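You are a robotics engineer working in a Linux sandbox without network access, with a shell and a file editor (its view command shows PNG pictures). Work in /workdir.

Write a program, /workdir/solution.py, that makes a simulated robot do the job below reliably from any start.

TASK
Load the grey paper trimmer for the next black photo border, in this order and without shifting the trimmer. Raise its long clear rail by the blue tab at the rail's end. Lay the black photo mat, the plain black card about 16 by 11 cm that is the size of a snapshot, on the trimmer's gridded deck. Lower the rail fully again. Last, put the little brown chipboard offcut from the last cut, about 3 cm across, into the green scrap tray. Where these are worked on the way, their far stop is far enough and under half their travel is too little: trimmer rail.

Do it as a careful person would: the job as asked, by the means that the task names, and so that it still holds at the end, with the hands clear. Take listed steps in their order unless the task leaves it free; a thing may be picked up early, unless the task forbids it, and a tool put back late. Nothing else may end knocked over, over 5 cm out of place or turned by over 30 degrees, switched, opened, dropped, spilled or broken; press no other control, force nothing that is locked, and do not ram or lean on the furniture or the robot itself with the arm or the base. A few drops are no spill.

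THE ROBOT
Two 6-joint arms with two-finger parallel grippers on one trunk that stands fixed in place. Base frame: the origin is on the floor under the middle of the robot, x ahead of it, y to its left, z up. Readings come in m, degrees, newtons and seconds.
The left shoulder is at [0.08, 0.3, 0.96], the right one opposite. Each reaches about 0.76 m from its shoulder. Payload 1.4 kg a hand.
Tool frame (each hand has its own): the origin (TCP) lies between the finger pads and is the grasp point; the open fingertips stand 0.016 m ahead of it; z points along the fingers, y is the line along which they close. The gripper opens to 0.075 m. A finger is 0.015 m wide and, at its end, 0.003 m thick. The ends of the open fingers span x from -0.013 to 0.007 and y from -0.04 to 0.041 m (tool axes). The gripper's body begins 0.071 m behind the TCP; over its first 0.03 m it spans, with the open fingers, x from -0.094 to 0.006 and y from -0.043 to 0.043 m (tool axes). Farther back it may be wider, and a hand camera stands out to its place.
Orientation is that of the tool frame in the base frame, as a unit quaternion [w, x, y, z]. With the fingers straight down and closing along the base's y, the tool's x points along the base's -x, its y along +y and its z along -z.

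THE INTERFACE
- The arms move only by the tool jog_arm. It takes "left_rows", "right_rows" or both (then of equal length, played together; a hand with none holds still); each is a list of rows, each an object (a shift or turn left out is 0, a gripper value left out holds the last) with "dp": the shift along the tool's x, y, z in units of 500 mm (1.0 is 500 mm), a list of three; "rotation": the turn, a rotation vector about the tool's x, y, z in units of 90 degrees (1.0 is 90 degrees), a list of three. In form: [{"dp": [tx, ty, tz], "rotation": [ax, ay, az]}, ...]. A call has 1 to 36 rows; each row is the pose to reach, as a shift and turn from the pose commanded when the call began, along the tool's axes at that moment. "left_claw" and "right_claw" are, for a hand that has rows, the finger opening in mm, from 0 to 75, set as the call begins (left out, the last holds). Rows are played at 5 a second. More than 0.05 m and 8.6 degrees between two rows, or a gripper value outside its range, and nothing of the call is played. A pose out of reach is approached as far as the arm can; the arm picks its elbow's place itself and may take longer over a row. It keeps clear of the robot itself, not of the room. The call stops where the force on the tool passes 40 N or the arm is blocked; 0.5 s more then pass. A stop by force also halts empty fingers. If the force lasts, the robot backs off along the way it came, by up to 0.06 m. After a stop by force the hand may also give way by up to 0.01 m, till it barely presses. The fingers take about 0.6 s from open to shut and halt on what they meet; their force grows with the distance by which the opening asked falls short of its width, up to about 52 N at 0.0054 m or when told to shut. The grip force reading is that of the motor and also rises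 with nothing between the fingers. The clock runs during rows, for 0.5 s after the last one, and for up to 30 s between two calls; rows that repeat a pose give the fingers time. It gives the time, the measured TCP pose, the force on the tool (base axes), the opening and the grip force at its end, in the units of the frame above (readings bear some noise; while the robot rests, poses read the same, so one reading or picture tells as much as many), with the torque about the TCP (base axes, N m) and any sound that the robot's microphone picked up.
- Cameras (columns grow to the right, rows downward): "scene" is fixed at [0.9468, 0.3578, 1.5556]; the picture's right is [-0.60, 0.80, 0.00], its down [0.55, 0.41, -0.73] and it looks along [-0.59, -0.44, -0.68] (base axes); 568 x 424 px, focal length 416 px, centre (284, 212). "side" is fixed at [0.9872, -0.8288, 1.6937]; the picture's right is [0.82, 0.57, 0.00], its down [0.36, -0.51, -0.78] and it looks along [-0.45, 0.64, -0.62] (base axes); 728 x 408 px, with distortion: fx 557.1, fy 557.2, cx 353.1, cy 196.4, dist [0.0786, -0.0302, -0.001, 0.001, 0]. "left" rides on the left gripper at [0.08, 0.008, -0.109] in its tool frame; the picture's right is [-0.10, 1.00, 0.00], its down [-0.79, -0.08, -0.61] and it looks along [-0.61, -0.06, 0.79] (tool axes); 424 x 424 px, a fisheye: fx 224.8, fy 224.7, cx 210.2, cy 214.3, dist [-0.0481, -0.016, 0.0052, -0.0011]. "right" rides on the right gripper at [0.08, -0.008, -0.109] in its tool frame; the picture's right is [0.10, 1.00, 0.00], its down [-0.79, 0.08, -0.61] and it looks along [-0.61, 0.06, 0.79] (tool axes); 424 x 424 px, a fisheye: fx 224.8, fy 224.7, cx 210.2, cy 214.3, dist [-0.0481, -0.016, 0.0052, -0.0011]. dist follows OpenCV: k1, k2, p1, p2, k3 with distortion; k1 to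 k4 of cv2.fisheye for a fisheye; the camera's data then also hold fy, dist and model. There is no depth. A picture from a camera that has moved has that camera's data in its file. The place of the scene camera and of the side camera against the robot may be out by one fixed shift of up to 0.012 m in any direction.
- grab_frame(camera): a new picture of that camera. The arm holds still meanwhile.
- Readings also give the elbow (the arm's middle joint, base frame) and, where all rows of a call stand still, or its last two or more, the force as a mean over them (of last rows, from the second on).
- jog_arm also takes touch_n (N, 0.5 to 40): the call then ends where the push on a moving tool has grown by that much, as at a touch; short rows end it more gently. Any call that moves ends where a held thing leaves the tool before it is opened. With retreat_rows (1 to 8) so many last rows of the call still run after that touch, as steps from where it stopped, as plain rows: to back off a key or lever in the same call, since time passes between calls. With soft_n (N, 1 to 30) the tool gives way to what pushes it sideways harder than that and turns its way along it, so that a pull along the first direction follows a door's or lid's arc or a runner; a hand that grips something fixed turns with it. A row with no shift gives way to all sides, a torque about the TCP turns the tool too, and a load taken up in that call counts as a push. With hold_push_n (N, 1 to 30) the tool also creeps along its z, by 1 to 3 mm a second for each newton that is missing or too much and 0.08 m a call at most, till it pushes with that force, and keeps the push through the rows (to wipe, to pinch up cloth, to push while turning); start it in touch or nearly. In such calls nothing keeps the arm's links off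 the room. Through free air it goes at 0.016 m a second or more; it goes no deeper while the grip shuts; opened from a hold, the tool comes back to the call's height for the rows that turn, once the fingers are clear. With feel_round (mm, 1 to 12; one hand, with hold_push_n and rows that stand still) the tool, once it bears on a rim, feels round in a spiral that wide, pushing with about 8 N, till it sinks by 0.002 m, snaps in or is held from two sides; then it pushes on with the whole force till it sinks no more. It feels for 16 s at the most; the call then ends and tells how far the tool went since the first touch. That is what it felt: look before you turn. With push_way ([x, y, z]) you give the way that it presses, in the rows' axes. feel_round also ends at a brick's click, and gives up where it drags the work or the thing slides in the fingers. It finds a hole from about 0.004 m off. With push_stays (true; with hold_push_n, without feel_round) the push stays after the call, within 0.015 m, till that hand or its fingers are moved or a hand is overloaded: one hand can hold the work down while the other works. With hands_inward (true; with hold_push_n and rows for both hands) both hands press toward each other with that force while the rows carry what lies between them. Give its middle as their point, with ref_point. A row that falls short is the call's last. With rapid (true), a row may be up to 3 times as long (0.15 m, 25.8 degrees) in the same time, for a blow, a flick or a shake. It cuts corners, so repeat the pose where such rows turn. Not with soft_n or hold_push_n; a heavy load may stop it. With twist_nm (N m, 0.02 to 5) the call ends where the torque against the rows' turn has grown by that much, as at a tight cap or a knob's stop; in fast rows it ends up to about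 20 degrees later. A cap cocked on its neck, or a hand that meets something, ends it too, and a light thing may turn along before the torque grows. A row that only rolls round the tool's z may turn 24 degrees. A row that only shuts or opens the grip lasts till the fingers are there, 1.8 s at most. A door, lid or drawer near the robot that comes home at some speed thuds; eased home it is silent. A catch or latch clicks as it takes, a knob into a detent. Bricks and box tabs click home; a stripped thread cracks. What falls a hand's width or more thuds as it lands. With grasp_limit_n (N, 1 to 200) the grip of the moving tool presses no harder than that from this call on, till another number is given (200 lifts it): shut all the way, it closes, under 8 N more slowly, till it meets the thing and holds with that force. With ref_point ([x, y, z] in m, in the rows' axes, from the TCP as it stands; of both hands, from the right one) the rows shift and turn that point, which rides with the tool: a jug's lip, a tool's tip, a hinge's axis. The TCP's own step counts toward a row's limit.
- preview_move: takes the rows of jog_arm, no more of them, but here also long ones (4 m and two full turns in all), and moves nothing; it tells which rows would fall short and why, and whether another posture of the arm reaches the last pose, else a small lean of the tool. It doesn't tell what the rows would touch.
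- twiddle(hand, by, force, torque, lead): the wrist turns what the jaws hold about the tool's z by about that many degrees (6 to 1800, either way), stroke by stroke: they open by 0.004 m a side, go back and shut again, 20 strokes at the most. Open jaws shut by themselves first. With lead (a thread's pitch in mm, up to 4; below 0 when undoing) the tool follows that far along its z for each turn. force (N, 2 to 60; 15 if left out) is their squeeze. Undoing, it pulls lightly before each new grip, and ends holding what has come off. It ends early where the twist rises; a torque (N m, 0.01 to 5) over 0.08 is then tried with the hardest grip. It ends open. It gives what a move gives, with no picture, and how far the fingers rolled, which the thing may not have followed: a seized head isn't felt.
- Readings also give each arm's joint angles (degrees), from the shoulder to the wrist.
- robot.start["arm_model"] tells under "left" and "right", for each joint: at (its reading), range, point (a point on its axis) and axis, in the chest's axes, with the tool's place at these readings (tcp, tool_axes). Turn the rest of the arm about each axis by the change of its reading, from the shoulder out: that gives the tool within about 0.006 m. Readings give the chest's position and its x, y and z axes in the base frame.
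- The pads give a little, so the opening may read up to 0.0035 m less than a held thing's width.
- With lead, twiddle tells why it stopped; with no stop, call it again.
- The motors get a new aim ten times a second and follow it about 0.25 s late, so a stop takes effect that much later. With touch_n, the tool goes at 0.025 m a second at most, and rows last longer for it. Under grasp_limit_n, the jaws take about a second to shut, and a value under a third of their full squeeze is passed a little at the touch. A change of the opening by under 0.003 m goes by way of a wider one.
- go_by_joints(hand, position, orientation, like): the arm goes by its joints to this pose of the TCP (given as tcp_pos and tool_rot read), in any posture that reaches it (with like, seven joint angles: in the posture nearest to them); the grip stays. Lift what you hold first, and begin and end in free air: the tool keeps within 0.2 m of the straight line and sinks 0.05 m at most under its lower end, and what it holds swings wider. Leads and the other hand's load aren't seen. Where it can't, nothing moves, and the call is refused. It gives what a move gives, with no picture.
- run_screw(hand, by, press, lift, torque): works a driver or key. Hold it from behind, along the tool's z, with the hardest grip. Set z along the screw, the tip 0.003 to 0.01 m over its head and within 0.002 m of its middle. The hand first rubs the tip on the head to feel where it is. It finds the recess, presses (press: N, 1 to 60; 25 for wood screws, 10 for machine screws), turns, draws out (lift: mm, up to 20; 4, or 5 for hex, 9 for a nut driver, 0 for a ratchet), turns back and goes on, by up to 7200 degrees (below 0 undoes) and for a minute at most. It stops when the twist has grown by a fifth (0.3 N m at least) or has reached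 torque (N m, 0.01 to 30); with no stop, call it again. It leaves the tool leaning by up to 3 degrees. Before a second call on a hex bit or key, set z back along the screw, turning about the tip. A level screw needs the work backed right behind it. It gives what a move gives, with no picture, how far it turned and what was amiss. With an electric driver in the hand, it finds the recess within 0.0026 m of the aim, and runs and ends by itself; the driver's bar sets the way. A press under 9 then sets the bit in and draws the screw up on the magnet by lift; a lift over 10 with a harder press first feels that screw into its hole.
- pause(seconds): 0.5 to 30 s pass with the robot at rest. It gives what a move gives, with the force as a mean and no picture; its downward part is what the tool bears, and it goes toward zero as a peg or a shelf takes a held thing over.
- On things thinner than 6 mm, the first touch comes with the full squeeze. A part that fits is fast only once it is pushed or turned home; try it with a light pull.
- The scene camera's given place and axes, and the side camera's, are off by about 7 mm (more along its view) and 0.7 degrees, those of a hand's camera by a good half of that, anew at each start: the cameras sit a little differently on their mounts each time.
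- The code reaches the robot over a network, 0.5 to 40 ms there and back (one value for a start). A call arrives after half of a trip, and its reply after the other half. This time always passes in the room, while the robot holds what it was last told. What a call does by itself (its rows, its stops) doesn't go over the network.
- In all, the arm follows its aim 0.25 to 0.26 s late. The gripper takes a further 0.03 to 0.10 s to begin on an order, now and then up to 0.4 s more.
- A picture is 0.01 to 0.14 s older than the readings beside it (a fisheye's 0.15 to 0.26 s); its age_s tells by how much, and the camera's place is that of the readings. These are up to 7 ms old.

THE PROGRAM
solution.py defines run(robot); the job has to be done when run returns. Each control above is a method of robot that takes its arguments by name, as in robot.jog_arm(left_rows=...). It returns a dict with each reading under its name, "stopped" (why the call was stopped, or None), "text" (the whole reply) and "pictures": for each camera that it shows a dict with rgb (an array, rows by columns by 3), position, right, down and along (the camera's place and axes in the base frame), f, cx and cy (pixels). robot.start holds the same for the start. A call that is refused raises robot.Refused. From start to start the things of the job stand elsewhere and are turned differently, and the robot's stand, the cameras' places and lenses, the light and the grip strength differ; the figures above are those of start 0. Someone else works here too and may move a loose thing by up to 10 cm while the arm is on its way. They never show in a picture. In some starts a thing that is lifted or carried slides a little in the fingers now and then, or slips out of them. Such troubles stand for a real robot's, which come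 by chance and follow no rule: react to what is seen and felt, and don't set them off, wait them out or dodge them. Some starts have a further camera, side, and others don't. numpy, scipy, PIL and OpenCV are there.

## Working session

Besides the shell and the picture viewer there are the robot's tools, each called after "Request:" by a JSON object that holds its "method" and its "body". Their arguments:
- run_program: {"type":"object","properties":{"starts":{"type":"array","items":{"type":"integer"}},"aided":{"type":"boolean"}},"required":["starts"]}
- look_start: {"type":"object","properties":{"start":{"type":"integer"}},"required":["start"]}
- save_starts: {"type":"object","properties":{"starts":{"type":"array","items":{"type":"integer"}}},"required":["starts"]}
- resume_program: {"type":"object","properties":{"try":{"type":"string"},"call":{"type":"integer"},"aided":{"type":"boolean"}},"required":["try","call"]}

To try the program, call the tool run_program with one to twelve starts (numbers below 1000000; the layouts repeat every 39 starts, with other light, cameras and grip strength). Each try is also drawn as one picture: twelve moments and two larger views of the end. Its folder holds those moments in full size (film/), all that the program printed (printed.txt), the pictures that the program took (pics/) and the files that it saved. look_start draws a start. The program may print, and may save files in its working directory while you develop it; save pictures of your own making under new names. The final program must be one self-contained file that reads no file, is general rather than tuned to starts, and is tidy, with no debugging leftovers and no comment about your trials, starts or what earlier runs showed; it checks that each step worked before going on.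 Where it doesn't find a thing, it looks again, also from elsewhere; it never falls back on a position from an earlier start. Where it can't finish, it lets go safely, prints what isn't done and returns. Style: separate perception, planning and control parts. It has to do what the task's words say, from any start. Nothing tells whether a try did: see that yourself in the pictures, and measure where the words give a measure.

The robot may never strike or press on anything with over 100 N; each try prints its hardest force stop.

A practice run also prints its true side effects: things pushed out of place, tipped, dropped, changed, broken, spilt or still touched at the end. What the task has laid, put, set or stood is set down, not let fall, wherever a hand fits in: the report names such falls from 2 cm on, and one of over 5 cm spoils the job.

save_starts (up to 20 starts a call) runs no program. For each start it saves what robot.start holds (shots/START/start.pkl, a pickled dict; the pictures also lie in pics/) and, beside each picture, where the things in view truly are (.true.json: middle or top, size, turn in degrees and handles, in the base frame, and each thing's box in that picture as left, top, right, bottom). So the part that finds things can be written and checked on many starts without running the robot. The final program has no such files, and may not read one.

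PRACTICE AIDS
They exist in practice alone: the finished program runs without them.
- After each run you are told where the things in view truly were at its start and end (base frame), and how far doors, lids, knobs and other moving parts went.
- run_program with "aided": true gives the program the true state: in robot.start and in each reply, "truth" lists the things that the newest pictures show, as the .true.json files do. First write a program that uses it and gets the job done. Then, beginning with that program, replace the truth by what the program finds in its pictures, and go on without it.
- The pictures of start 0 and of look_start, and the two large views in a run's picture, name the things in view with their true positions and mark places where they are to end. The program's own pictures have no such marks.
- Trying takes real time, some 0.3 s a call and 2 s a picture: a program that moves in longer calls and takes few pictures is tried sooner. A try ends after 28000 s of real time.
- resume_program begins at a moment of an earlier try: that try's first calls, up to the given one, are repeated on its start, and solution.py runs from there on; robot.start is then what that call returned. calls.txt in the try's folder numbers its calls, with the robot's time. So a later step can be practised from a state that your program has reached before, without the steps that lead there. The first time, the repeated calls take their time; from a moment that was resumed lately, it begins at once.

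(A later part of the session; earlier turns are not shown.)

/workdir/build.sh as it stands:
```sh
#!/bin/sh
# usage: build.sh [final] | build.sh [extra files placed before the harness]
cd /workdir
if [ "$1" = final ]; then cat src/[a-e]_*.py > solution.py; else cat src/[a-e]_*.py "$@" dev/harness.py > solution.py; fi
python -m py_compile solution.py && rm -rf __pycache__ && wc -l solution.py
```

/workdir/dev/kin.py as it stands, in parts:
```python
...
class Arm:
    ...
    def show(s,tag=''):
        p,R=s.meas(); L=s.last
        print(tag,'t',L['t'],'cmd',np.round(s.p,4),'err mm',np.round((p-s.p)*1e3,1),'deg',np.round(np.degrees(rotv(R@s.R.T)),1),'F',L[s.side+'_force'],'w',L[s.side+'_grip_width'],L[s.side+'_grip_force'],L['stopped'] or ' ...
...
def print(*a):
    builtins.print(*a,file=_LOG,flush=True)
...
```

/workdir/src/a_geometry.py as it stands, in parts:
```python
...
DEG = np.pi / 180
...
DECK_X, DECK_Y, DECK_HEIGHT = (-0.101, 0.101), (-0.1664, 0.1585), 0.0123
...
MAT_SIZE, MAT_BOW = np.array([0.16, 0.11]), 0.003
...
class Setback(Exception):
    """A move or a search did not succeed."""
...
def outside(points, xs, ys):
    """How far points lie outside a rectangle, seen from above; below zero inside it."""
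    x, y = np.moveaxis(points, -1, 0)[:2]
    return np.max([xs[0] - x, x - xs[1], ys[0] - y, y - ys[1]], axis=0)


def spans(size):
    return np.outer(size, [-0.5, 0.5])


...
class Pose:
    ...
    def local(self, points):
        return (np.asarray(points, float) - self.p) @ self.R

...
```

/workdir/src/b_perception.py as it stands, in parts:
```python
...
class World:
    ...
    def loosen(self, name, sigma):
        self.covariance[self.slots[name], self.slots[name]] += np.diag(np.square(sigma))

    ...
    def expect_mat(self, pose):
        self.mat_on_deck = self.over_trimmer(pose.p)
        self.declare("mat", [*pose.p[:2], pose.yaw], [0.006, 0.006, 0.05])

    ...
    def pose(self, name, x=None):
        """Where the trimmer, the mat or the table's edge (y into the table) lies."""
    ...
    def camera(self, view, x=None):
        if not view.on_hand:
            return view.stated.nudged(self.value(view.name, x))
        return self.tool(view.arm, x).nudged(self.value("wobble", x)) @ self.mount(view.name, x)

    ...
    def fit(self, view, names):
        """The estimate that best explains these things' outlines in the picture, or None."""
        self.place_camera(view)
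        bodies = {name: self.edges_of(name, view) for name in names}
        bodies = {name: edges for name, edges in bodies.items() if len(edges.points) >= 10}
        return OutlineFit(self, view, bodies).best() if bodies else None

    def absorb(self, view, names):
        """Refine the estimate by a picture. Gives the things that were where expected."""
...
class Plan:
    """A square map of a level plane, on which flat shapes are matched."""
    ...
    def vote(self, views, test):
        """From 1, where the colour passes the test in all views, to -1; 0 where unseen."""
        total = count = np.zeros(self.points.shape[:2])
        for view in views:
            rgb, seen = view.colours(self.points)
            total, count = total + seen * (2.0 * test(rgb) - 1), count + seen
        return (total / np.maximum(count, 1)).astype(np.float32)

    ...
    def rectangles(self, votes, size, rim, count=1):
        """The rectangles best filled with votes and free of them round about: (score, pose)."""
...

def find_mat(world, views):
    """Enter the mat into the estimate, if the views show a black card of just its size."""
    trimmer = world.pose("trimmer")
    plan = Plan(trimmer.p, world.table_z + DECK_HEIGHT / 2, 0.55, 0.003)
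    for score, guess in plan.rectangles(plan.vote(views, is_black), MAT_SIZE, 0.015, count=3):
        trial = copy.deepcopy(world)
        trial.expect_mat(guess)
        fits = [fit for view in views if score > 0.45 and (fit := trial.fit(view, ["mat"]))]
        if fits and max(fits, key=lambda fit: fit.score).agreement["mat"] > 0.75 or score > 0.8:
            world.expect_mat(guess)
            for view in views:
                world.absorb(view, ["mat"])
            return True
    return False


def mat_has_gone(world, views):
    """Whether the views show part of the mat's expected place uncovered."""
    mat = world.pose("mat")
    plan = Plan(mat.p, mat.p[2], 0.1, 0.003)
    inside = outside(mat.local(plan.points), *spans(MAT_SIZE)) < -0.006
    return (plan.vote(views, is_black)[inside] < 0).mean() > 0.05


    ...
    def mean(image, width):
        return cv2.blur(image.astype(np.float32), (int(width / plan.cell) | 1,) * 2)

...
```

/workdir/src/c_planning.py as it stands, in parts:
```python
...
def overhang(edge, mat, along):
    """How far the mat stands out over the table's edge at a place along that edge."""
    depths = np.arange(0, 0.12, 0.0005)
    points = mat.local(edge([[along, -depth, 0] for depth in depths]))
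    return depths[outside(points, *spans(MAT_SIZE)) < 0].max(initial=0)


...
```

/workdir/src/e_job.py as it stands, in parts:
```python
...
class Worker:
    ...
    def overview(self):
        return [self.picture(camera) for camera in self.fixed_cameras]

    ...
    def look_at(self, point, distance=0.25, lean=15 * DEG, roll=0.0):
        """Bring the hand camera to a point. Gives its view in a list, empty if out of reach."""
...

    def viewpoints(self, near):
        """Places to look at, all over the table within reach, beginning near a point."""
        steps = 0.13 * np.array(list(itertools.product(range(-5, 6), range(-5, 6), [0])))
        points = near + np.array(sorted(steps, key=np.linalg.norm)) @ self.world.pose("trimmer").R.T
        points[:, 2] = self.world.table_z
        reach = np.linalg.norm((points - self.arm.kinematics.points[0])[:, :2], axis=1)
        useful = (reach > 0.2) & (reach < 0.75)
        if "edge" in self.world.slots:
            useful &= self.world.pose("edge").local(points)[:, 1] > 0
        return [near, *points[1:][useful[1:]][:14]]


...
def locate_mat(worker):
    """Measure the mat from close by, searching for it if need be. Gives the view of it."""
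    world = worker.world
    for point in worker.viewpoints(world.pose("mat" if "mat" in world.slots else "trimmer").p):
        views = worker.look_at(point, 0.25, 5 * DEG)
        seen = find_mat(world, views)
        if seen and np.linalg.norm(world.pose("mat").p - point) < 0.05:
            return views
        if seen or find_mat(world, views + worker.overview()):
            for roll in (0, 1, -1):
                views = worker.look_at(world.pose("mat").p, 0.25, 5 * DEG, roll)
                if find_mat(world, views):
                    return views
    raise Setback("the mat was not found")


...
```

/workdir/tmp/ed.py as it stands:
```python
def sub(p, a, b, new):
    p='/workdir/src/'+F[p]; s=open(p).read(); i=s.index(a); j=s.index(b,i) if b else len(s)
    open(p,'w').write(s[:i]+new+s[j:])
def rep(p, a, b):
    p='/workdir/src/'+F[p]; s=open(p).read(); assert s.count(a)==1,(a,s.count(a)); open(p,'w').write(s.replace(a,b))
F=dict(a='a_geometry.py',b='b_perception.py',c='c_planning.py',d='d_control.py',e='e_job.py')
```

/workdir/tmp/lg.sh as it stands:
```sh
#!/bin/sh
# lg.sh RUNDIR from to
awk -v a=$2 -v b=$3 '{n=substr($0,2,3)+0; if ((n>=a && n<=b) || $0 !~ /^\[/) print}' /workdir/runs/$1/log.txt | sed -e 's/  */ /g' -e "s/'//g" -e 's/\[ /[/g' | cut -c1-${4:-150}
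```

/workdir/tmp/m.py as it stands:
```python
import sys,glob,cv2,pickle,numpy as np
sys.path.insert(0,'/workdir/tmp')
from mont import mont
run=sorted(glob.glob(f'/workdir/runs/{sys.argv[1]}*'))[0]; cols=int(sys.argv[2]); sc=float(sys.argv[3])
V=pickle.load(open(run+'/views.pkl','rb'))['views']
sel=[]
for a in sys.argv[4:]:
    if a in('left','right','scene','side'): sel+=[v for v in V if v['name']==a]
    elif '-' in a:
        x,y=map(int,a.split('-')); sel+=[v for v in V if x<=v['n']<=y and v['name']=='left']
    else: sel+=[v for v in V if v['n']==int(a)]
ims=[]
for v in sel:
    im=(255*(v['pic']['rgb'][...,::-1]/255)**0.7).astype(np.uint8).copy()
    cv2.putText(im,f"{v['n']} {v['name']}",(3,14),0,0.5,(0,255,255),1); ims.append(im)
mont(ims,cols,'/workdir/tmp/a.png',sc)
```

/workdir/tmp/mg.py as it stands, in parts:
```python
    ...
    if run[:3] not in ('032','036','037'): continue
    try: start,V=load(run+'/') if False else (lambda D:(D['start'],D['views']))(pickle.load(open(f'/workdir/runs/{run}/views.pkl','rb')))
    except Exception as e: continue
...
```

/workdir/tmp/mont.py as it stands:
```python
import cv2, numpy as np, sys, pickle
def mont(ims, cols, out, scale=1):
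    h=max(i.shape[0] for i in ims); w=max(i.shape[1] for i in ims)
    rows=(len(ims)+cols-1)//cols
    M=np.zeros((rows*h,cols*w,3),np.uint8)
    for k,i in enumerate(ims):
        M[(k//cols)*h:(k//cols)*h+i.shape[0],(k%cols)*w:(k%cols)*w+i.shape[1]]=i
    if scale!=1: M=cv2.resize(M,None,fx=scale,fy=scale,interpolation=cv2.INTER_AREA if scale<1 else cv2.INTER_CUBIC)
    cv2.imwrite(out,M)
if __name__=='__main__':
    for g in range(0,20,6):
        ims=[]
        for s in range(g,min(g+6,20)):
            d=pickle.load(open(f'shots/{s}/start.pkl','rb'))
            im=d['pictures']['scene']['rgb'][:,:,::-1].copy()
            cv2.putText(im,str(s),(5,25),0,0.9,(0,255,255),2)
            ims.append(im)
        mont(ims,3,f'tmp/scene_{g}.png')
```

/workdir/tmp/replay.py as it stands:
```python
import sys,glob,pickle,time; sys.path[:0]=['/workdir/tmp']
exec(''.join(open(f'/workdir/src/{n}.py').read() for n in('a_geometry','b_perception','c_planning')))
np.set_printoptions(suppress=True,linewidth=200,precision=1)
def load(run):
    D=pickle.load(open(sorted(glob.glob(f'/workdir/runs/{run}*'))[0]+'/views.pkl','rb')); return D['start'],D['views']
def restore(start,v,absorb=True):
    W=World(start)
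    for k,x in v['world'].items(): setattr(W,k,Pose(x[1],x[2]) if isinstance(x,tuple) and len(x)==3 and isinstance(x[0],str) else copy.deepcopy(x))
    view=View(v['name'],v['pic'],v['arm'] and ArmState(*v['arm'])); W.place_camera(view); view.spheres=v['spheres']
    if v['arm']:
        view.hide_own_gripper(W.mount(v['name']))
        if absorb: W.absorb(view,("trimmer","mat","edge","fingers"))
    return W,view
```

```bash
cd /workdir && tmp/lg.sh 038_start132 43 125 150 | grep -v -E "absorb (scene|side|left m )|locate_mat>look_at" | head -70
```

```text
[43 107] absorb left tmef -> tmef [-0.1 0.1 0.1]
[43 107] find_mat => True 0.6s
[43 107] plan_slide_on_deck => None 0.0s
[43 107] plan_pinch => None 0.0s
[43 107] plan_carry => None 11.4s
[43 107] plan_carry => (([0.7 0.9 2. 1.3 2.1 -2. ])..24, G13, (G30, G30, G72, G72, G72), P[-0. -70.] -180) 12.3s
[43 107] plan_pinch => ([0.8 0.8 2. 1.5 2.1 -1.9], (G22, G22, G22), (G22, G22, G22, G22), P[-423.9 -452.1] -0) 32.7s
[43 107] plan_slide_to_edge => (0.000, [-0.9 0.1 2.3 0.7 1.6 0. ], (G90, G90), P[-210. -91.1] -2) 33.9s
[44 138] slide_mat>travel l tip [-239.2 30.9 46.2] miss [-1.8 0.8 -1.7] F [1.0, 0.2, 1.6] w 74.6 0.0 
[45 138] absorb left tmef -> tme [-0.1 -0.5 -0.3]
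[46 145] slide_mat>grip l tip [-240.1 28.9 44. ] miss [-3. -1. -3.7] F [0.0, 0.4, 0.0] w 0.0 0.0 
[47 147] slide_mat>trace l tip [-239.5 29.9 0.4] miss [-2. -0. 0.6] F [1.2, -0.1, 2.0] w 0.0 0.0 
[48 149] slide_mat>trace l tip [-239. 29.9 0.1] miss [-1.6 0. 0.3] F [-1.5, -0.8, 6.3] w 0.0 0.0 
[49 149] absorb left tmef -> t [0. -0.1 -0. ]
[52 154] slide_mat>trace l tip [-209.2 -87.7 0.1] miss [0.9 3.2 0.2] F [0.4, 2.3, 1.0] w 0.0 0.0 
[53 156] slide_mat>trace l tip [-210.4 -92. 47.6] miss [-0.7 -1. -0.5] F [0.9, -0.5, -2.5] w 0.0 0.0 
[56 161] absorb left tmef -> tmf [0.1 0.6 0. ]
[56 161] find_mat => True 0.5s
[58 168] absorb left tmef -> tf [-0. -0.3 -0.2]
[58 168] find_mat => False 0.4s
[60 173] absorb left tmef -> f [-0. -0. 0.]
[60 173] find_mat => False 0.6s
[62 179] absorb left tmef -> [0. 0. 0.]
[62 179] find_mat => False 0.5s
[64 184] absorb left tmef -> tf [-0.2 -0.1 0.1]
[64 184] find_mat => False 0.4s
[66 184] find_mat => False 0.6s
[68 188] absorb left tmef -> tmf [-0.2 0. 0.1]
[68 188] find_mat => True 0.7s
[70 192] absorb left tmef -> tmf [0.1 0.3 -0.1]
[70 192] find_mat => True 0.5s
[70 192] plan_slide_on_deck => None 0.0s
[70 192] plan_pinch => None 0.0s
[70 192] plan_carry => (([0.3 1.3 0.7 0.8 2.6 -0.2])..18, G13, (G30, G30, G72, G72, G72), P[0. 0.] 0) 2.1s
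[70 192] plan_pinch => ([0.4 1.3 0.7 0.9 2.6 -0.1], (G32, G32, G32), (G32, G32, G32, G32, G32), P[-417.2 -447.9] 180) 5.6s
[70 192] plan_pinch => None 7.1s
[70 192] plan_pinch => None 7.5s
[70 192] plan_slide_to_edge => None 24.7s
[70 192] SETBACK the mat cannot be slid to the tables edge
[72 221] _b>back_off l tip [-209. -58.7 140.3] miss [-0.8 -0.1 -0.1] F [0.5, -1.4, -1.3] w 75.0 0.1 
[73 223] _b>back_off l tip [-208.6 -59.9 169.3] miss [-0. -1.1 -1.1] F [-0.2, 1.0, -2.0] w 75.0 0.1 
[75 229] absorb left tmef -> tf [-0.1 -0.3 -0.7]
[75 229] find_mat => False 0.6s
[77 229] find_mat => False 0.8s
[79 233] absorb left tmef -> [0. 0. 0.]
[79 233] find_mat => False 0.5s
[81 233] find_mat => False 0.7s
[81 233] find_mat => False 0.3s
[83 233] find_mat => False 0.4s
[85 239] absorb left tmef -> tef [0.9 -1.5 -0.8]
[85 239] find_mat => False 0.4s
[87 239] find_mat => False 0.6s
[87 239] find_mat => False 0.3s
[89 239] find_mat => False 0.5s
[89 239] find_mat => False 0.3s
[91 239] find_mat => False 0.4s
[93 245] absorb left tmef -> t [0.4 -0.6 0. ]
[93 245] find_mat => False 0.4s
[95 245] find_mat => False 0.6s
[95 245] find_mat => False 0.3s
[97 245] find_mat => False 0.5s
[99 251] absorb left tmef -> tmf [-0.1 -0.2 -0. ]
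[99 251] find_mat => False 0.3s
[101 251] find_mat => False 0.6s
[103 256] absorb left tmef -> mf [0. 0. 0.1]
[103 256] find_mat => False 0.4s
[105 256] find_mat => False 0.6s
[108 268] absorb left tmef -> tef [-0.1 -0.1 -0.1]
[108 268] find_mat => False 0.3s
[110 268] find_mat => False 0.7s
```

View /workdir/runs/038_start132/film.png

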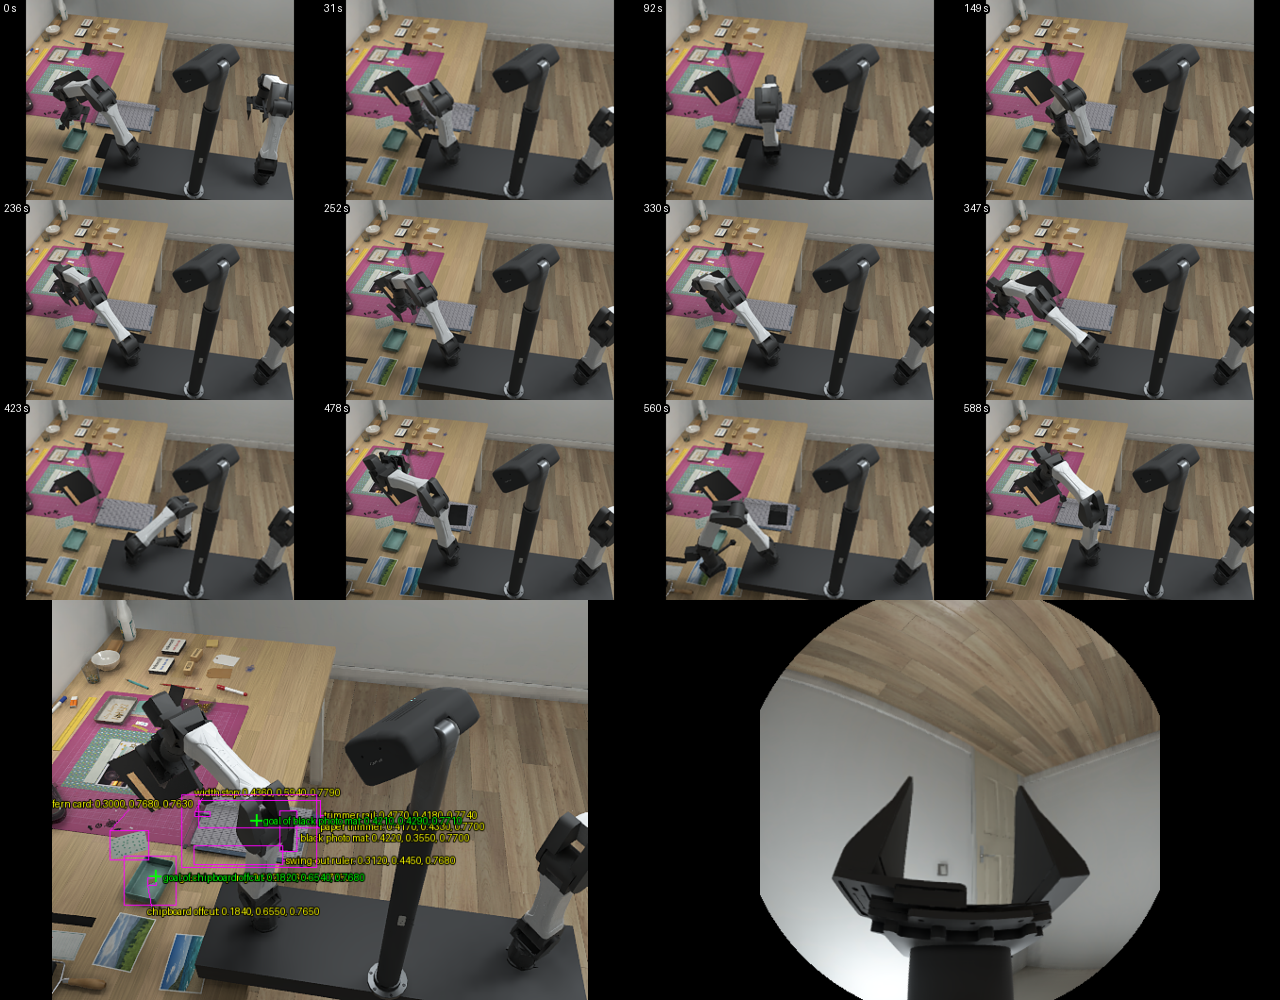

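```bash
cd /workdir/tmp && python m.py 038_start132 4 0.7 56 58 60 62 68 70 75 164; ./lg.sh 038_start132 54 76 130 | grep travel
```

```text
[54 159] locate_mat>look_at>travel l tip [-213.1 -71. 102.3] miss [-0.3 -0.6 -0.5] F [-3.7, -2.6, -0.7] w 0.0 0.1 
[57 168] locate_mat>look_at>travel l tip [61.6 302.9 66.7] miss [0.4 2.7 -1.7] F [-5.0, -4.1, 0.6] w 75.0 0.1 
[59 173] locate_mat>look_at>travel l tip [53.6 328.6 61.8] miss [-2. 0.4 -2.9] F [-2.6, -4.4, -1.1] w 75.0 0.0 
[61 179] locate_mat>look_at>travel l tip [69.4 294. 72.7] miss [1. 0.8 -0.1] F [-2.3, -3.7, 0.5] w 75.0 0.1 
[63 184] locate_mat>look_at>travel l tip [-232.2 27.2 103.2] miss [0.2 -1.1 1.3] F [2.0, 1.6, -1.0] w 75.0 0.0 
[67 188] locate_mat>look_at>travel l tip [-112.1 -92.4 99.6] miss [-0.3 0.8 -0.3] F [-2.9, 0.7, -1.7] w 75.0 0.0 
[69 192] locate_mat>look_at>travel l tip [-214.5 -66. 101.6] miss [-1.1 -0.2 -1.3] F [2.7, -1.2, -0.4] w 75.0 0.1 
[74 229] locate_mat>look_at>travel l tip [62.1 301.7 67. ] miss [0.8 2.4 0.5] F [-2.9, -1.5, 0.4] w 75.0 0.1 
```

View /workdir/tmp/a.png

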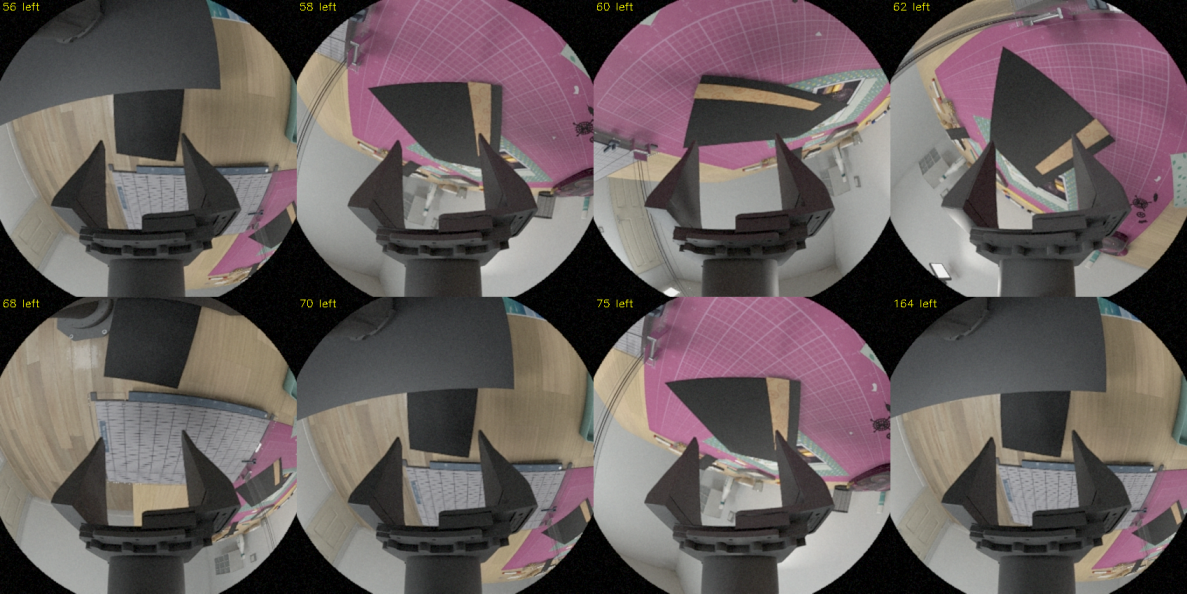

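```bash
cd /workdir/tmp && cat > r1.py <<'EOF'
from replay import *
start,V=load('038_start132')
for n in (56,70,118,164):
    v=[v for v in V if v['n']==n][0]; W,view=restore(start,v); T=W.pose('trimmer')
    plan = Plan(T.p, W.table_z + DECK_HEIGHT / 2, 0.55, 0.003)
    print(n,'mat',T.local(W.pose('mat').p)[:2]*1e3,round((W.pose('mat').yaw-T.yaw)/DEG,1),'edge y',T.local(W.pose('edge')([0,0,0]))[:2]*1e3, 'overhang',overhang(W.pose('edge'),W.pose('mat'),W.pose('edge').local(W.pose('mat').p)[0]+0.04))
    for score, guess in plan.rectangles(plan.vote([view], is_black), MAT_SIZE, 0.015, count=3):
        t=copy.deepcopy(W); t.expect_mat(guess); f=t.fit(view,['mat'])
        print('   ',round(float(score),2),T.local(guess.p)[:2]*1e3,f and (round(f.score,1),round(f.agreement['mat'],2)))
EOF
python r1.py; python - <<'EOF'
import json,glob
seen={}
for f in glob.glob('/workdir/shots/15/pics/*.true.json'):
    d=json.load(open(f)); d=d if isinstance(d,list) else d.get('things',d)
    for t in d: seen[t['name']]={k:t[k] for k in t if k in('centre','top','size','top_z')}
for k,v in seen.items(): print(k,v)
EOF
```

```text
56 mat [-209.2  -87.8] -7.0 edge y [-235.4 -109. ] overhang 0.039
    0.57 [135.7 320.4] (np.float64(16.0), np.float64(0.83))
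    0.5 [-213.2  -83.7] (np.float64(40.2), np.float64(1.0))
    0.4 [-156.2  -92.8] (np.float64(30.9), np.float64(0.53))
70 mat [-208.8  -87.3] 172.0 edge y [-236.9 -109.1] overhang 0.039
    0.61 [138.7 320.5] (np.float64(18.1), np.float64(0.83))
    0.47 [-213.2  -86.7] (np.float64(48.4), np.float64(1.0))
    0.44 [180.8 356.4] (np.float64(5.2), np.float64(0.27))
118 mat [-209.  -87.] 171.9 edge y [-238.2 -109.4] overhang 0.0385
    0.66 [139.  320.4] (np.float64(18.8), np.float64(0.83))
    0.51 [181.1 359.2] (np.float64(7.2), np.float64(0.35))
    0.51 [-213.3  -86.5] (np.float64(52.3), np.float64(1.0))
164 mat [-209.1  -87.1] 171.8 edge y [-239.4 -109.5] overhang 0.0385
    0.66 [138.9 320.4] (np.float64(11.4), np.float64(0.51))
    0.5 [238.1 398.1] (np.float64(5.6), np.float64(0.67))
    0.5 [-213.2  -86.5] (np.float64(49.5), np.float64(1.0))
trimmer rail {'centre': [0.472, 0.42, 0.774]}
black photo mat {'centre': [0.18, 0.46, 0.762], 'top_z': 0.764}
trimmer deck {'top': [0.417, 0.43, 0.771], 'size': [0.19, 0.31]}
chipboard offcut {'centre': [0.034, 0.555, 0.761], 'size': [0.026, 0.015, 0.002]}
green scrap tray {'centre': [0.182, 0.654, 0.775], 'size': [0.13, 0.09, 0.03]}
fern card {'centre': [0.3, 0.768, 0.763], 'top_z': 0.764}
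hills snapshot {'centre': [0.0, 0.655, 0.762], 'top_z': 0.764}
swing-out ruler {'centre': [0.307, 0.445, 0.768]}
width stop {'centre': [0.43, 0.595, 0.779]}
black feather die-cut {'centre': [0.35, 0.822, 0.763], 'size': [0.008, 0.026, 0.001]}
beach snapshot {'centre': [-0.03, 0.48, 0.762], 'top_z': 0.764}
narrow black mat {'centre': [0.035, 0.86, 0.761], 'top_z': 0.762}
black compass die-cut {'centre': [0.367, 0.852, 0.763], 'size': [0.031, 0.031, 0.001]}
black wheel die-cut {'centre': [0.354, 0.885, 0.763], 'size': [0.02, 0.019, 0.001]}
paper trimmer {'centre': [0.412, 0.434, 0.77], 'size': [0.22, 0.363, 0.023]}
black arrow die-cut {'centre': [0.341, 0.906, 0.763], 'size': [0.024, 0.014, 0.001]}
```

```bash
cd /workdir/tmp && cat > r2.py <<'EOF'
from replay import *
import os
from multiprocessing import Pool
def job(run):
    cv2.setNumThreads(1)
    D=pickle.load(open(f'/workdir/runs/{run}/views.pkl','rb')); start,V=D['start'],D['views']; out=[]
    V=[v for v in V if 'edge' in v['world']['slots'] and not any(w in v['where'] for w in ('pinch','carry'))]
    if len(V)>30: V=[V[i] for i in np.random.default_rng(0).choice(len(V),30,replace=False)]
    for v in V:
        W,view=restore(start,v); T=W.pose('trimmer')
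        plan = Plan(T.p, W.table_z + DECK_HEIGHT / 2, 0.55, 0.003)
        for score, guess in plan.rectangles(plan.vote([view], is_black), MAT_SIZE, 0.015, count=3):
            if score<0.33: continue
            t=copy.deepcopy(W); t.expect_mat(guess); f=t.fit(view,['mat'])
            if not f: continue
            t.x=f.x; mat=t.pose('mat'); view.pose=t.camera(view)
            p2 = Plan(mat.p, mat.p[2], 0.1, 0.003); inside = outside(mat.local(p2.points), *spans(MAT_SIZE)) < -0.006; vt=p2.vote([view], is_black)[inside]
            out.append((run,v['n'],v['name'],np.linalg.norm((mat.p-W.pose('mat').p)[:2]),float(score),f.score,f.agreement['mat'],(vt<0).mean(),(vt>0).mean(),*T.local(guess.p)[:2]))
    return out
runs=[r for r in sorted(os.listdir('/workdir/runs')) if r[:3] in ('036','037','038')]
with Pool(2) as p: R=sum(p.map(job,runs,1),[])
pickle.dump(R,open('r2.pkl','wb'))
EOF
time OMP_NUM_THREADS=1 OPENBLAS_NUM_THREADS=1 python r2.py; python - <<'EOF'
import pickle,numpy as np
np.set_printoptions(suppress=True,precision=2,linewidth=160)
R=pickle.load(open('/workdir/tmp/r2.pkl','rb'))
for cam in ('left','scene','side'):
    A=np.array([r[3:] for r in R if r[2]==cam])
    for nm,m in (('true',A[:,0]<0.015),('false',(A[:,0]>0.12)&(A[:,3]>0.75))):
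        print(cam,nm,m.sum())
        if m.sum(): print(np.percentile(A[m][:,1:6],[0,5,50,95,100],axis=0).T)
EOF
```

```text
left true 203
[[ 0.33  0.38  0.77  0.89  0.91]
 [ 4.88 11.83 63.81 89.12 93.74]
 [ 0.25  0.47  1.    1.    1.  ]
 [ 0.    0.    0.    0.15  0.4 ]
 [ 0.19  0.34  0.92  1.    1.  ]]
left false 23
[[ 0.37  0.4   0.52  0.59  0.66]
 [ 5.38  7.23 15.18 19.8  24.44]
 [ 0.75  0.77  0.82  0.94  1.  ]
 [ 0.    0.    0.04  0.32  0.35]
 [ 0.42  0.46  0.65  0.91  0.97]]
scene true 120
[[ 0.45  0.76  0.92  0.95  0.97]
 [18.93 27.88 44.28 58.8  61.48]
 [ 0.76  0.83  1.    1.    1.  ]
 [ 0.    0.    0.03  0.16  0.24]
 [ 0.46  0.78  0.97  1.    1.  ]]
scene false 8
[[ 0.33  0.35  0.41  0.54  0.55]
 [ 8.65  9.27 14.54 29.48 29.49]
 [ 0.78  0.78  0.8   0.83  0.83]
 [ 0.    0.    0.    0.05  0.07]
 [ 0.28  0.28  0.4   0.73  0.73]]
side true 109
[[ 0.54  0.67  0.92  0.96  0.97]
 [21.72 26.38 38.46 58.05 59.4 ]
 [ 0.85  0.89  1.    1.    1.  ]
 [ 0.    0.    0.02  0.13  0.33]
 [ 0.62  0.73  0.97  1.    1.  ]]
side false 25
[[ 0.49  0.5   0.52  0.83  0.84]
 [18.49 20.07 29.82 36.69 37.47]
 [ 0.77  0.77  0.89  1.    1.  ]
 [ 0.    0.    0.    0.01  0.01]
 [ 0.53  0.53  0.58  0.94  0.94]]
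real	4m13.316s
user	7m56.964s
sys	0m3.333s
```

```bash
cd /workdir/tmp && cat > e1.py <<'EOF'
from ed import *
sub('b', 'def find_mat(world, views):', 'def mat_has_gone', '''def find_mat(world, views):
    """Enter the mat into the estimate, if the views show a black card of just its size.
    The farther that lies from where the mat is expected, the more clearly it has to show."""
    plan = Plan(world.pose("trimmer").p, world.table_z + DECK_HEIGHT / 2, 0.55, 0.003)
    trial, best, best_merit = copy.deepcopy(world), None, 13
    for score, guess in plan.rectangles(plan.vote(views, is_black), MAT_SIZE, 0.015, count=4):
        trial.expect_mat(guess)
        distance = np.linalg.norm(guess.p - world.pose("mat").p) if "mat" in world.slots else 0
        for fit in (trial.fit(view, ["mat"]) for view in views if score > 0.35):
            is_mat = fit and (fit.agreement["mat"] > 0.75 or score > 0.8)
            if is_mat and (merit := fit.score - 50 * distance) > best_merit:
                best, best_merit = guess, merit
    if best:
        world.expect_mat(best)
        for view in views:
            world.absorb(view, ["mat"])
    return bool(best)


''')
sub('e', '''        views = worker.look_at(point, 0.25, 5 * DEG)
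        seen = find_mat''', '    raise Setback("the mat was not found")', '''        for roll in (0, 0, 1, -1):
            views = worker.look_at(point, 0.25, 5 * DEG, roll)
            if find_mat(world, views) and np.linalg.norm(world.pose("mat").p - point) < 0.05:
                return views
            if not find_mat(world, views + worker.overview()):
                break
            point = world.pose("mat").p
''')
sub('e', '    def viewpoints(self, near):', '        reach = np.linalg', '''    def viewpoints(self, near):
        """Places to look at, all over the table within reach, beginning near a point. Farther
        out they lie higher, since nothing is known of what stands there."""
        steps = 0.13 * np.array(list(itertools.product(range(-5, 6), range(-5, 6), [0])))
        points = near + np.array(sorted(steps, key=np.linalg.norm)) @ self.world.pose("trimmer").R.T
        points[:, 2] = self.world.table_z + 0.07 * (np.linalg.norm(points - near, axis=1) > 0.2)
''')
rep('e', '(reach < 0.75)', '(reach < 0.65)')
EOF
python e1.py; cat > r3.py <<'EOF'
from replay import *
for run in sys.argv[1:]:
    start,V=load(run); T0=None; last=None; print(run)
    for v in V:
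        if 'edge' not in v['world']['slots'] or v['name']!='left': continue
        W,view=restore(start,v,False)
        W.loosen('trimmer',[0.004,0.004,0.02,0,0]); r=W.absorb(view,("trimmer","mat","edge","fingers"))
        if 'trimmer' not in r: continue
        T=W.pose('trimmer'); T0=T0 or T
        d=np.r_[T0.local(T.p)[:2]*1e3,(T.yaw-T0.yaw)/DEG]
        if last is None or abs(d-last).max()>0.5: print('  ',v['n'],v['where'][:30],d); last=d
EOF
python r3.py 038_start132 038_start43 038_start49
```

```text
038_start132
   20 locate_rail>look_at>glance [0. 0. 0.]
   22 locate_rail>glance [-1.8 -2.9  0. ]
   28 turn_rail>glance [-0.5  0.2  0.3]
   37 locate_rail>look_at>glance [ 0.2 -0.7 -0.1]
   43 locate_mat>look_at>glance [0.3 0.1 0.1]
   45 slide_mat>check_mat_unmoved>gl [-0.2  1.1  0. ]
   49 slide_mat>check_mat_unmoved>gl [-0.9  1.   0. ]
   56 locate_mat>look_at>glance [-1.4 -1.9  0.5]
   58 locate_mat>look_at>glance [ 1.4  1.2 -0.2]
   64 locate_mat>look_at>glance [-0.4 -0.9 -0.1]
   70 locate_mat>look_at>glance [ 0.5 -1.9  0.3]
   75 locate_mat>look_at>glance [ 3.8 -0.5 -0.3]
   79 locate_mat>look_at>glance [3.6 1.  0.4]
   85 locate_mat>look_at>glance [0.3 2.1 0.3]
   93 locate_mat>look_at>glance [1.1 1.6 0.5]
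   99 locate_mat>look_at>glance [ 1.3 -0.1  0.2]
   108 locate_mat>look_at>glance [ 0.9 -1.   0.2]
   112 locate_mat>look_at>glance [0.2 0.9 0.2]
   116 locate_mat>look_at>glance [0.9 0.2 0.2]
   118 locate_mat>look_at>glance [ 2.  -1.9  0.1]
   125 locate_mat>look_at>glance [3.6 0.1 0.3]
   131 locate_mat>look_at>glance [2.1 0.8 0.2]
   145 locate_mat>look_at>glance [ 2.4 -0.4  0.2]
   154 locate_mat>look_at>glance [ 1.8 -0.7  0.3]
   158 locate_mat>look_at>glance [ 1.1 -0.8  0.1]
   162 locate_mat>look_at>glance [ 2.3 -1.1  0. ]
   164 locate_mat>look_at>glance [ 2.8 -2.4 -0. ]
   168 pinch_mat>glance [ 0.7 -1.9 -0.2]
   170 pinch_mat>glance [ 2.2  0.2 -0.6]
   184 locate_mat>look_at>glance [ 5.1 -1.1 -0.8]
   186 locate_rail>look_at>glance [ 4.5 -1.1 -0.8]
   201 locate_rail>look_at>glance [ 5.1 -2.  -0.3]
   203 locate_rail>glance [ 4.4 -1.7 -0.2]
   208 locate_tray>look_at>glance [ 6.7 -1.3 -0.4]
   212 pick_offcut>locate_offcut>look [ 4.6 -2.2 -0.2]
   216 offcut>inspect_for_offcut>look [ 5.7 -2.4 -0.6]
   234 locate_tray>look_at>glance [ 6.6 -1.5 -0.4]
038_start43
   20 locate_rail>look_at>glance [0. 0. 0.]
   22 locate_rail>glance [ 0.2 -0.8  0.6]
   37 locate_rail>look_at>glance [ 1.7 -0.9  0.6]
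   45 slide_mat>check_mat_unmoved>gl [ 0.8 -1.   0.5]
   49 slide_mat>check_mat_unmoved>gl [ 1.1 -1.6  0.4]
   54 locate_mat>look_at>glance [ 1.1 -2.3  0.5]
   57 pinch_mat>glance [-0.1 -2.2  0.5]
   59 pinch_mat>glance [-0.1 -3.4  0.4]
   77 locate_mat>look_at>glance [ 0.8 -1.4  0.7]
   79 locate_rail>look_at>glance [ 1.4 -1.6  0.6]
   94 locate_rail>look_at>glance [ 1.9 -1.7  0.8]
   96 locate_rail>glance [ 1.4 -2.3  1.2]
   100 locate_tray>look_at>glance [ 2.2 -2.   0.8]
   104 pick_offcut>locate_offcut>look [ 2.5 -2.7  0.8]
   106 offcut>inspect_for_offcut>look [ 2.3 -1.1  0.9]
   110 cut>pick_offcut>hover_over_off [ 1.9 -2.5  0.9]
038_start49
   20 locate_rail>look_at>glance [0. 0. 0.]
   22 locate_rail>glance [ 0.6 -1.5  0.4]
   28 turn_rail>glance [-0.   1.   0.5]
   38 locate_rail>look_at>glance [ 3.  -1.2  1.1]
   46 slide_mat>check_mat_unmoved>gl [ 1.6 -0.8  1. ]
   50 slide_mat>check_mat_unmoved>gl [ 1.  -1.3  0.9]
   55 locate_mat>look_at>glance [ 2.7 -1.4  1.1]
   58 pinch_mat>glance [ 1.7 -2.8  0.8]
   60 pinch_mat>glance [ 1.8 -1.9  0.9]
   78 locate_mat>look_at>glance [ 1.4 -0.4  1.2]
   80 locate_rail>look_at>glance [ 2.  -1.   1.2]
   101 locate_tray>look_at>glance [ 2.8 -1.   1.2]
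   105 pick_offcut>locate_offcut>look [ 3.5 -1.1  1.1]
   107 offcut>inspect_for_offcut>look [ 2.7 -0.4  1.3]
   109 offcut>inspect_for_offcut>look [ 2.6 -1.   1.2]
```

```bash
cd /workdir && for r in runs/03[267]_*; do echo -n "$(basename $r): "; grep "TRUE trimmer deck" $r/log.txt | sed -E "s/^\[ *([0-9]+) .*'top': \[([^,]*), ([^,]*),.*'yaw': ([-0-9.]*).*/\1:(\2 \3 \4)/" | tr '\n' ' ' | cut -c1-220; echo; done | grep -v '^$'
```

```text
032_start0: 1:(0.563 -0.097 -45.0) 37:(0.564 -0.097 -45.0) 
032_start1: 1:(0.528 0.009 -45.0) 
032_start41: 1:(0.528 -0.061 -45.0) 37:(0.528 -0.062 -45.0) 
032_start50: 1:(0.563 -0.026 -45.0) 37:(0.564 -0.026 -45.0) 94:(0.564 -0.027 -45.0) 
032_start54: 1:(0.417 0.43 0.0) 
032_start8: 1:(0.599 0.009 -45.0) 
036_start105: 1:(0.528 -0.061 -45.0) 37:(0.529 -0.062 -45.0) 
036_start106: 1:(0.563 -0.026 -45.0) 37:(0.564 -0.026 -45.0) 
036_start81: 1:(0.528 0.009 -45.0) 
036_start82: 1:(0.528 -0.061 -45.0) 37:(0.528 -0.062 -45.0) 
036_start84: 1:(0.467 0.38 0.0) 37:(0.468 0.38 0.0) 93:(0.469 0.379 1.0) 
036_start85: 1:(0.528 0.009 -45.0) 
036_start87: 1:(0.599 0.009 -45.0) 
036_start88: 1:(0.563 0.045 -45.0) 38:(0.564 0.044 -45.0) 
037_start46: 1:(0.528 0.009 -45.0) 
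037_start52: 1:(0.599 0.009 -45.0) 
037_start55: 1:(0.563 0.045 -45.0) 38:(0.564 0.044 -45.0) 
037_start60: 1:(0.467 0.43 0.0) 37:(0.468 0.43 0.0) 
037_start71: 1:(0.528 -0.061 -45.0) 37:(0.528 -0.062 -45.0) 
037_start85: 1:(0.528 0.009 -45.0) 
037_start93: 1:(0.417 0.43 0.0) 
```

```bash
cd /workdir && tmp/lg.sh 038_start132 164 201 140 | grep -v -E "absorb (scene|side|left m )|find_mat"; tmp/lg.sh 038_start49 25 37 140 | grep -v absorb
```

```text
[164 379] absorb left tmef -> tmf [0.1 0.1 -0.1]
[164 379] plan_slide_on_deck => None 0.0s
[164 379] plan_carry => (([0.8 1.2 1.9 1.4 2.2 -1.8])..24, G13, (G30, G30, G72, G72, G72), P[0. -70.] -0) 12.5s
[164 379] plan_pinch => ([0.9 0.9 2. 1.5 2.2 -1.8], (G12, G12, G12), (G12, G12), P[-451.7 -446.6] 180) 19.1s
[165 400] pinch_mat>grip l tip [-216.5 -64.6 103.6] miss [-0.5 -0.5 1.2] F [1.3, 1.2, -0.1] w 37.1 0.0 
[166 408] pinch_mat>travel l tip [-156.1 -159.6 55.7] miss [-0.2 1.2 0.6] F [-0.2, 1.1, 1.3] w 37.1 0.1 
[167 409] pinch_mat>travel l tip [-156.5 -160.7 55.2] miss [-0.6 0.1 0.1] F [-0.3, 0.7, 2.1] w 37.1 0.0 
[168 409] absorb left tmef -> tm [0.5 -0.5 -0.5]
[169 412] pinch_mat>trace l tip [-155.5 -161.2 10. ] miss [0.3 -0. 3. ] F [-2.3, 0.9, 1.0] w 37.1 0.1 
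[170 412] absorb left tmef -> t [-0. -0.1 -0.4]
[171 414] pinch_mat>approach>trace l tip [-161. -136.5 1.8] miss [-0.4 0.7 0.1] F [-0.4, 0.3, 2.0] w 37.1 0.1 
[172 416] pinch_mat>approach>trace l tip [-163.5 -121.8 -2.5] miss [-0.7 -0.4 -0.7] F [-0.2, -1.5, -2.1] w 37.1 0.1 
[173 419] pinch_mat>grip l tip [-162.6 -121.7 -2.8] miss [0.2 -0.4 -1.1] F [-0.6, -0.3, -1.9] w 6.5 0.7 
[174 421] pinch_mat>trace l tip [-163.6 -119.8 6.3] miss [-0.8 0.8 1.6] F [0.1, -0.4, -2.0] w 1.5 33.5 
[175 422] plan_carry => (([0.8 1.2 1.9 1.4 2.2 -1.8])..24, G13, (G30, G30, G72, G72, G72), P[-0. -70.] -0) 14.9s
[176 445] carry_mat l tip [-71.1 -31.4 140.1] miss [-27.6 20.6 50.7] F [-3.0, -0.2, -0.9] w 1.5 32.7 
[177 451] carry_mat l tip [-43.6 -47.4 93.2] miss [-2.4 -0.1 -0.6] F [2.9, 3.1, -1.3] w 1.5 32.9 
[178 454] carry_mat>approach>trace l tip [-51.5 -35. 49.1] miss [-1. -0.2 -2.3] F [-1.5, -1.1, 0.5] w 1.5 32.4 
[179 456] carry_mat>approach>trace l tip [-49.7 -27.5 35.5] miss [0.7 1.2 -0.9] F [-0.2, -3.2, 1.5] w 1.5 33.0 
[180 459] carry_mat>grip l tip [-49.7 -27.3 34.6] miss [0.6 1.3 -1.9] F [-0.1, -2.4, 1.9] w 35.5 0.1 
[181 465] carry_mat>trace l tip [-51.7 -24.4 73.7] miss [1. -1. -2.] F [0.7, -0.9, -2.8] w 35.5 0.1 
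[182 467] locate_mat>look_at>travel l tip [-32.1 -74.1 108.9] miss [0.2 -0.9 -2. ] F [1.4, 1.1, -1.4] w 35.5 0.1 
[183 469] locate_mat>look_at>grip l tip [-32.2 -73.8 109.2] miss [0.2 -0.5 -1.8] F [1.5, 1.1, 0.2] w 74.6 0.0 
[184 469] absorb left tmef -> tmef [-0.2 -0. -0. ]
[185 472] locate_rail>look_at>travel l tip [-78.6 -65.1 107.1] miss [-0.4 0.7 -0.3] F [3.0, 0.0, 0.3] w 74.6 0.1 
[186 472] absorb left tmef -> tmef [-0.4 -1.1 0. ]
[187 478] locate_rail>travel l tip [-35.4 183.4 384.8] miss [-0.7 1.7 0.4] F [-0.2, -4.9, -1.1] w 74.6 0.0 
[188 478] absorb left tmef -> f [-0. -0. 0.]
[190 478] measure_rail => 1.641 0.3s
[191 480] turn_rail>travel l tip [-15.3 176.1 378.3] miss [0.2 0.7 -6.4] F [0.1, 3.8, 1.8] w 74.6 0.0 
[192 481] turn_rail>trace l tip [-15.3 175.9 381.1] miss [0.3 0.6 -3.7] F [-1.3, -3.0, -2.2] w 74.6 0.1 
[193 484] turn_rail>approach>trace l tip [29.4 175.8 385.2] miss [-0. 0.5 0.7] F [-4.4, -3.2, -2.0] w 74.6 0.0 
[194 487] turn_rail>approach>trace l tip [59.6 174.9 383.5] miss [-0.5 0.3 -0.7] F [-3.0, -2.6, -2.3] w 74.6 0.0 
[195 488] turn_rail>grip l tip [61.1 176.4 386.3] miss [1.2 1.9 2.2] F [-1.0, -0.3, 1.0] w 28.2 0.3 
[196 498] turn_rail>trace l tip [64.4 -118.3 227.6] miss [3.5 65.6 210.9] F [0.9, -0.3, 1.1] w 28.2 0.1 
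[197 504] turn_rail>trace l tip [67. -185.6 16.8] miss [-0.1 -0.7 0.5] F [-1.3, 1.5, 1.6] w 28.2 0.0 
[198 507] turn_rail>trace l tip [65.2 -215.6 65. ] miss [-1.7 0.2 -2.7] F [1.5, 0.4, -2.8] w 28.2 0.0 
[199 512] locate_rail>look_at>travel l tip [-78.6 -65.8 106.5] miss [-0.8 0.7 -1.1] F [0.4, -0.6, -2.6] w 28.2 0.0 
[200 515] locate_rail>look_at>grip l tip [-78.3 -66. 106.7] miss [-0.6 0.4 -0.9] F [-1.0, -0.4, -2.1] w 75.0 0.0 
[201 515] absorb left tmef -> tmef [-1.4 1. -0.3]
[25 59] turn_rail>travel l tip [65.4 -216.4 66.3] miss [-1.3 0.4 -1.8] F [-3.7, 2.9, 0.6] w 75.1 0.1 
[26 61] turn_rail>grip l tip [64.8 -216.6 63.3] miss [-2. 0.2 -4.8] F [-1.4, 2.6, 2.6] w 28.2 0.0 
[27 63] turn_rail>trace l tip [66.9 -216.2 8.3] miss [0.4 -0.5 0.5] F [-2.9, 3.4, 3.0] w 28.2 0.1 
[29 65] turn_rail>approach>trace l tip [65.8 -197.5 6.9] miss [-1. 0.5 -1.8] F [1.0, -2.9, -2.9] w 28.2 0.1 
[30 67] turn_rail>approach>trace l tip [66.1 -185.5 7.4] miss [-1.5 -0. -2.8] F [1.9, -3.2, -3.2] w 28.2 0.1 
[31 77] turn_rail>trace l tip [64.4 -39.1 310.8] miss [6.2 -286.5 -72.5] F [-10.2, 3.5, -2.1] w 28.2 0.2 
[32 85] turn_rail>trace l tip [60.2 244.7 384.4] miss [-0.2 -2.2 1.9] F [-13.4, -0.4, -0.2] w 28.2 0.0 
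[33 86] turn_rail>trace l tip [60. 247.3 386. ] miss [-0.3 0.4 3.4] F [-0.7, 0.1, 1.2] w 28.2 0.0 
[34 88] turn_rail>grip l tip [60.2 247.6 385.5] miss [-0. 0.6 2.8] F [-6.9, -1.1, -0.9] w 56.1 0.2 
[35 91] turn_rail>trace l tip [-9.5 237.2 371.7] miss [1.2 1. -9.9] F [3.9, 0.3, -0.2] w 56.1 0.0 
[36 96] locate_rail>look_at>travel l tip [-78.5 -66.2 104.5] miss [-1.9 -0.8 -3.4] F [2.1, -1.5, -0.3] w 56.1 0.2 
[37 98] locate_rail>look_at>grip l tip [-79.4 -66.9 104.2] miss [-2.9 -1.3 -3.6] F [2.1, -0.3, -1.8] w 75.1 0.2 
```

```bash
cd /workdir/tmp && cat mkresume.py; ls *.py | tr '\n' ' '; ./lg.sh 038_start43 20 33 140 | grep -v absorb
```

```text
# mkresume.py RUN CALL body.py : builds solution.py that restores the world of the last view up to CALL
import sys,pickle,glob,base64,subprocess,zlib
run,call,body=sys.argv[1],int(sys.argv[2]),sys.argv[3]
D=pickle.load(open(sorted(glob.glob(f'/workdir/runs/{run}*'))[0]+'/views.pkl','rb'))
sys.path.insert(0,'/workdir/tmp'); from replay import *
v=[v for v in D['views'] if v['n']<=call and v['name']=='left'][-1]; W,_=restore(D['start'],v)
st={k:(("P",x.p,x.R) if isinstance(x,Pose) else x) for k,x in vars(W).items() if k not in("kinematics","mounts")}
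s0={k:x for k,x in D['start'].items() if k not in('pictures','truth','text')}
blob=base64.b64encode(zlib.compress(pickle.dumps((st,s0,{k:(m.p,m.R) for k,m in W.mounts.items()})))).decode()
open('/workdir/tmp/_res.py','w').write(f'''
import pickle as _p2, base64 as _b2, zlib as _z2
def resumed(robot):
    st,s0,m=_p2.loads(_z2.decompress(_b2.b64decode("{blob}")))
    def init(self,start):
        self.kinematics={{s:Kinematics(s0,s) for s in SIDES}}; self.mounts={{k:Pose(*x) for k,x in m.items()}}
        for k,x in st.items(): setattr(self,k,Pose(x[1],x[2]) if isinstance(x,tuple) and len(x)==3 and isinstance(x[0],str) else x)
    World.__init__=init
    robot.start.setdefault("pictures",{{}})
    w=Worker(robot); w.fixed_cameras={[n for n in D['start']['pictures'] if n not in('left','right')]}
    return w
'''+open(body).read())
subprocess.run(['/workdir/build.sh','tmp/_res.py'])
_res.py b1.py b2.py ba.py common.py e1.py e2.py e3.py e4.py e5.py ed.py fing.py ident.py ident2.py lag.py m.py mg.py mkerr.py mkresume.py mont.py oc_data.py oc_feat.py oc_fit.py oc_fit2.py oc_prep.py oc_show.py oc_t.py off1.py probe_shape.py r1.py r2.py r3.py replay.py simworld.py t1.py t10.py t11.py t12.py t13.py t2.py t3.py t4.py t5.py t6.py t7.py t8.py t9.py t_all.py t_c15.py t_g.py t_mat.py t_off.py t_p15.py t_pe.py t_pinch.py t_prev.py t_q.py t_rail.py t_x.py test_fixed.py test_hand.py [21 56] locate_rail>travel l tip [47.4 -214.8 67.2] miss [0.3 0. -0.1] F [1.3, 0.5, 1.6] w 75.0 0.1 
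[24 56] measure_rail => 0.007 0.3s
[25 58] turn_rail>travel l tip [64.9 -218.3 67. ] miss [-1.6 -0.5 -0.6] F [-3.0, 5.4, 2.6] w 75.0 0.1 
[26 60] turn_rail>grip l tip [65.7 -216.9 66.6] miss [-0.8 0.7 -1.1] F [-2.2, 5.2, 1.4] w 27.9 0.0 
[27 63] turn_rail>trace l tip [66.7 -216.4 8. ] miss [0.4 -0. 0.5] F [-2.8, 5.9, 3.7] w 27.9 0.1 
[29 65] turn_rail>approach>trace l tip [65.7 -199.4 5.6] miss [-0.8 -1. -2.8] F [2.7, -5.1, -3.6] w 27.9 0.1 
[30 67] turn_rail>approach>trace l tip [66.3 -184.7 8.1] miss [-1.1 -0.2 -2.6] F [2.2, -6.1, -4.1] w 27.9 0.0 
[31 77] turn_rail>trace l tip [63.5 -38.7 314.7] miss [-0.1 -283.3 -66.7] F [0.5, -1.9, -0.8] w 28.1 0.4 
[32 85] turn_rail>trace l tip [62.1 242.5 388.3] miss [-0.1 -1. 5.3] F [-7.5, 1.1, -0.9] w 27.9 0.0 
[33 87] turn_rail>grip l tip [62.1 242.5 388.4] miss [-0.1 -1. 5.4] F [-5.2, 0.3, 2.0] w 56.0 0.1 
```

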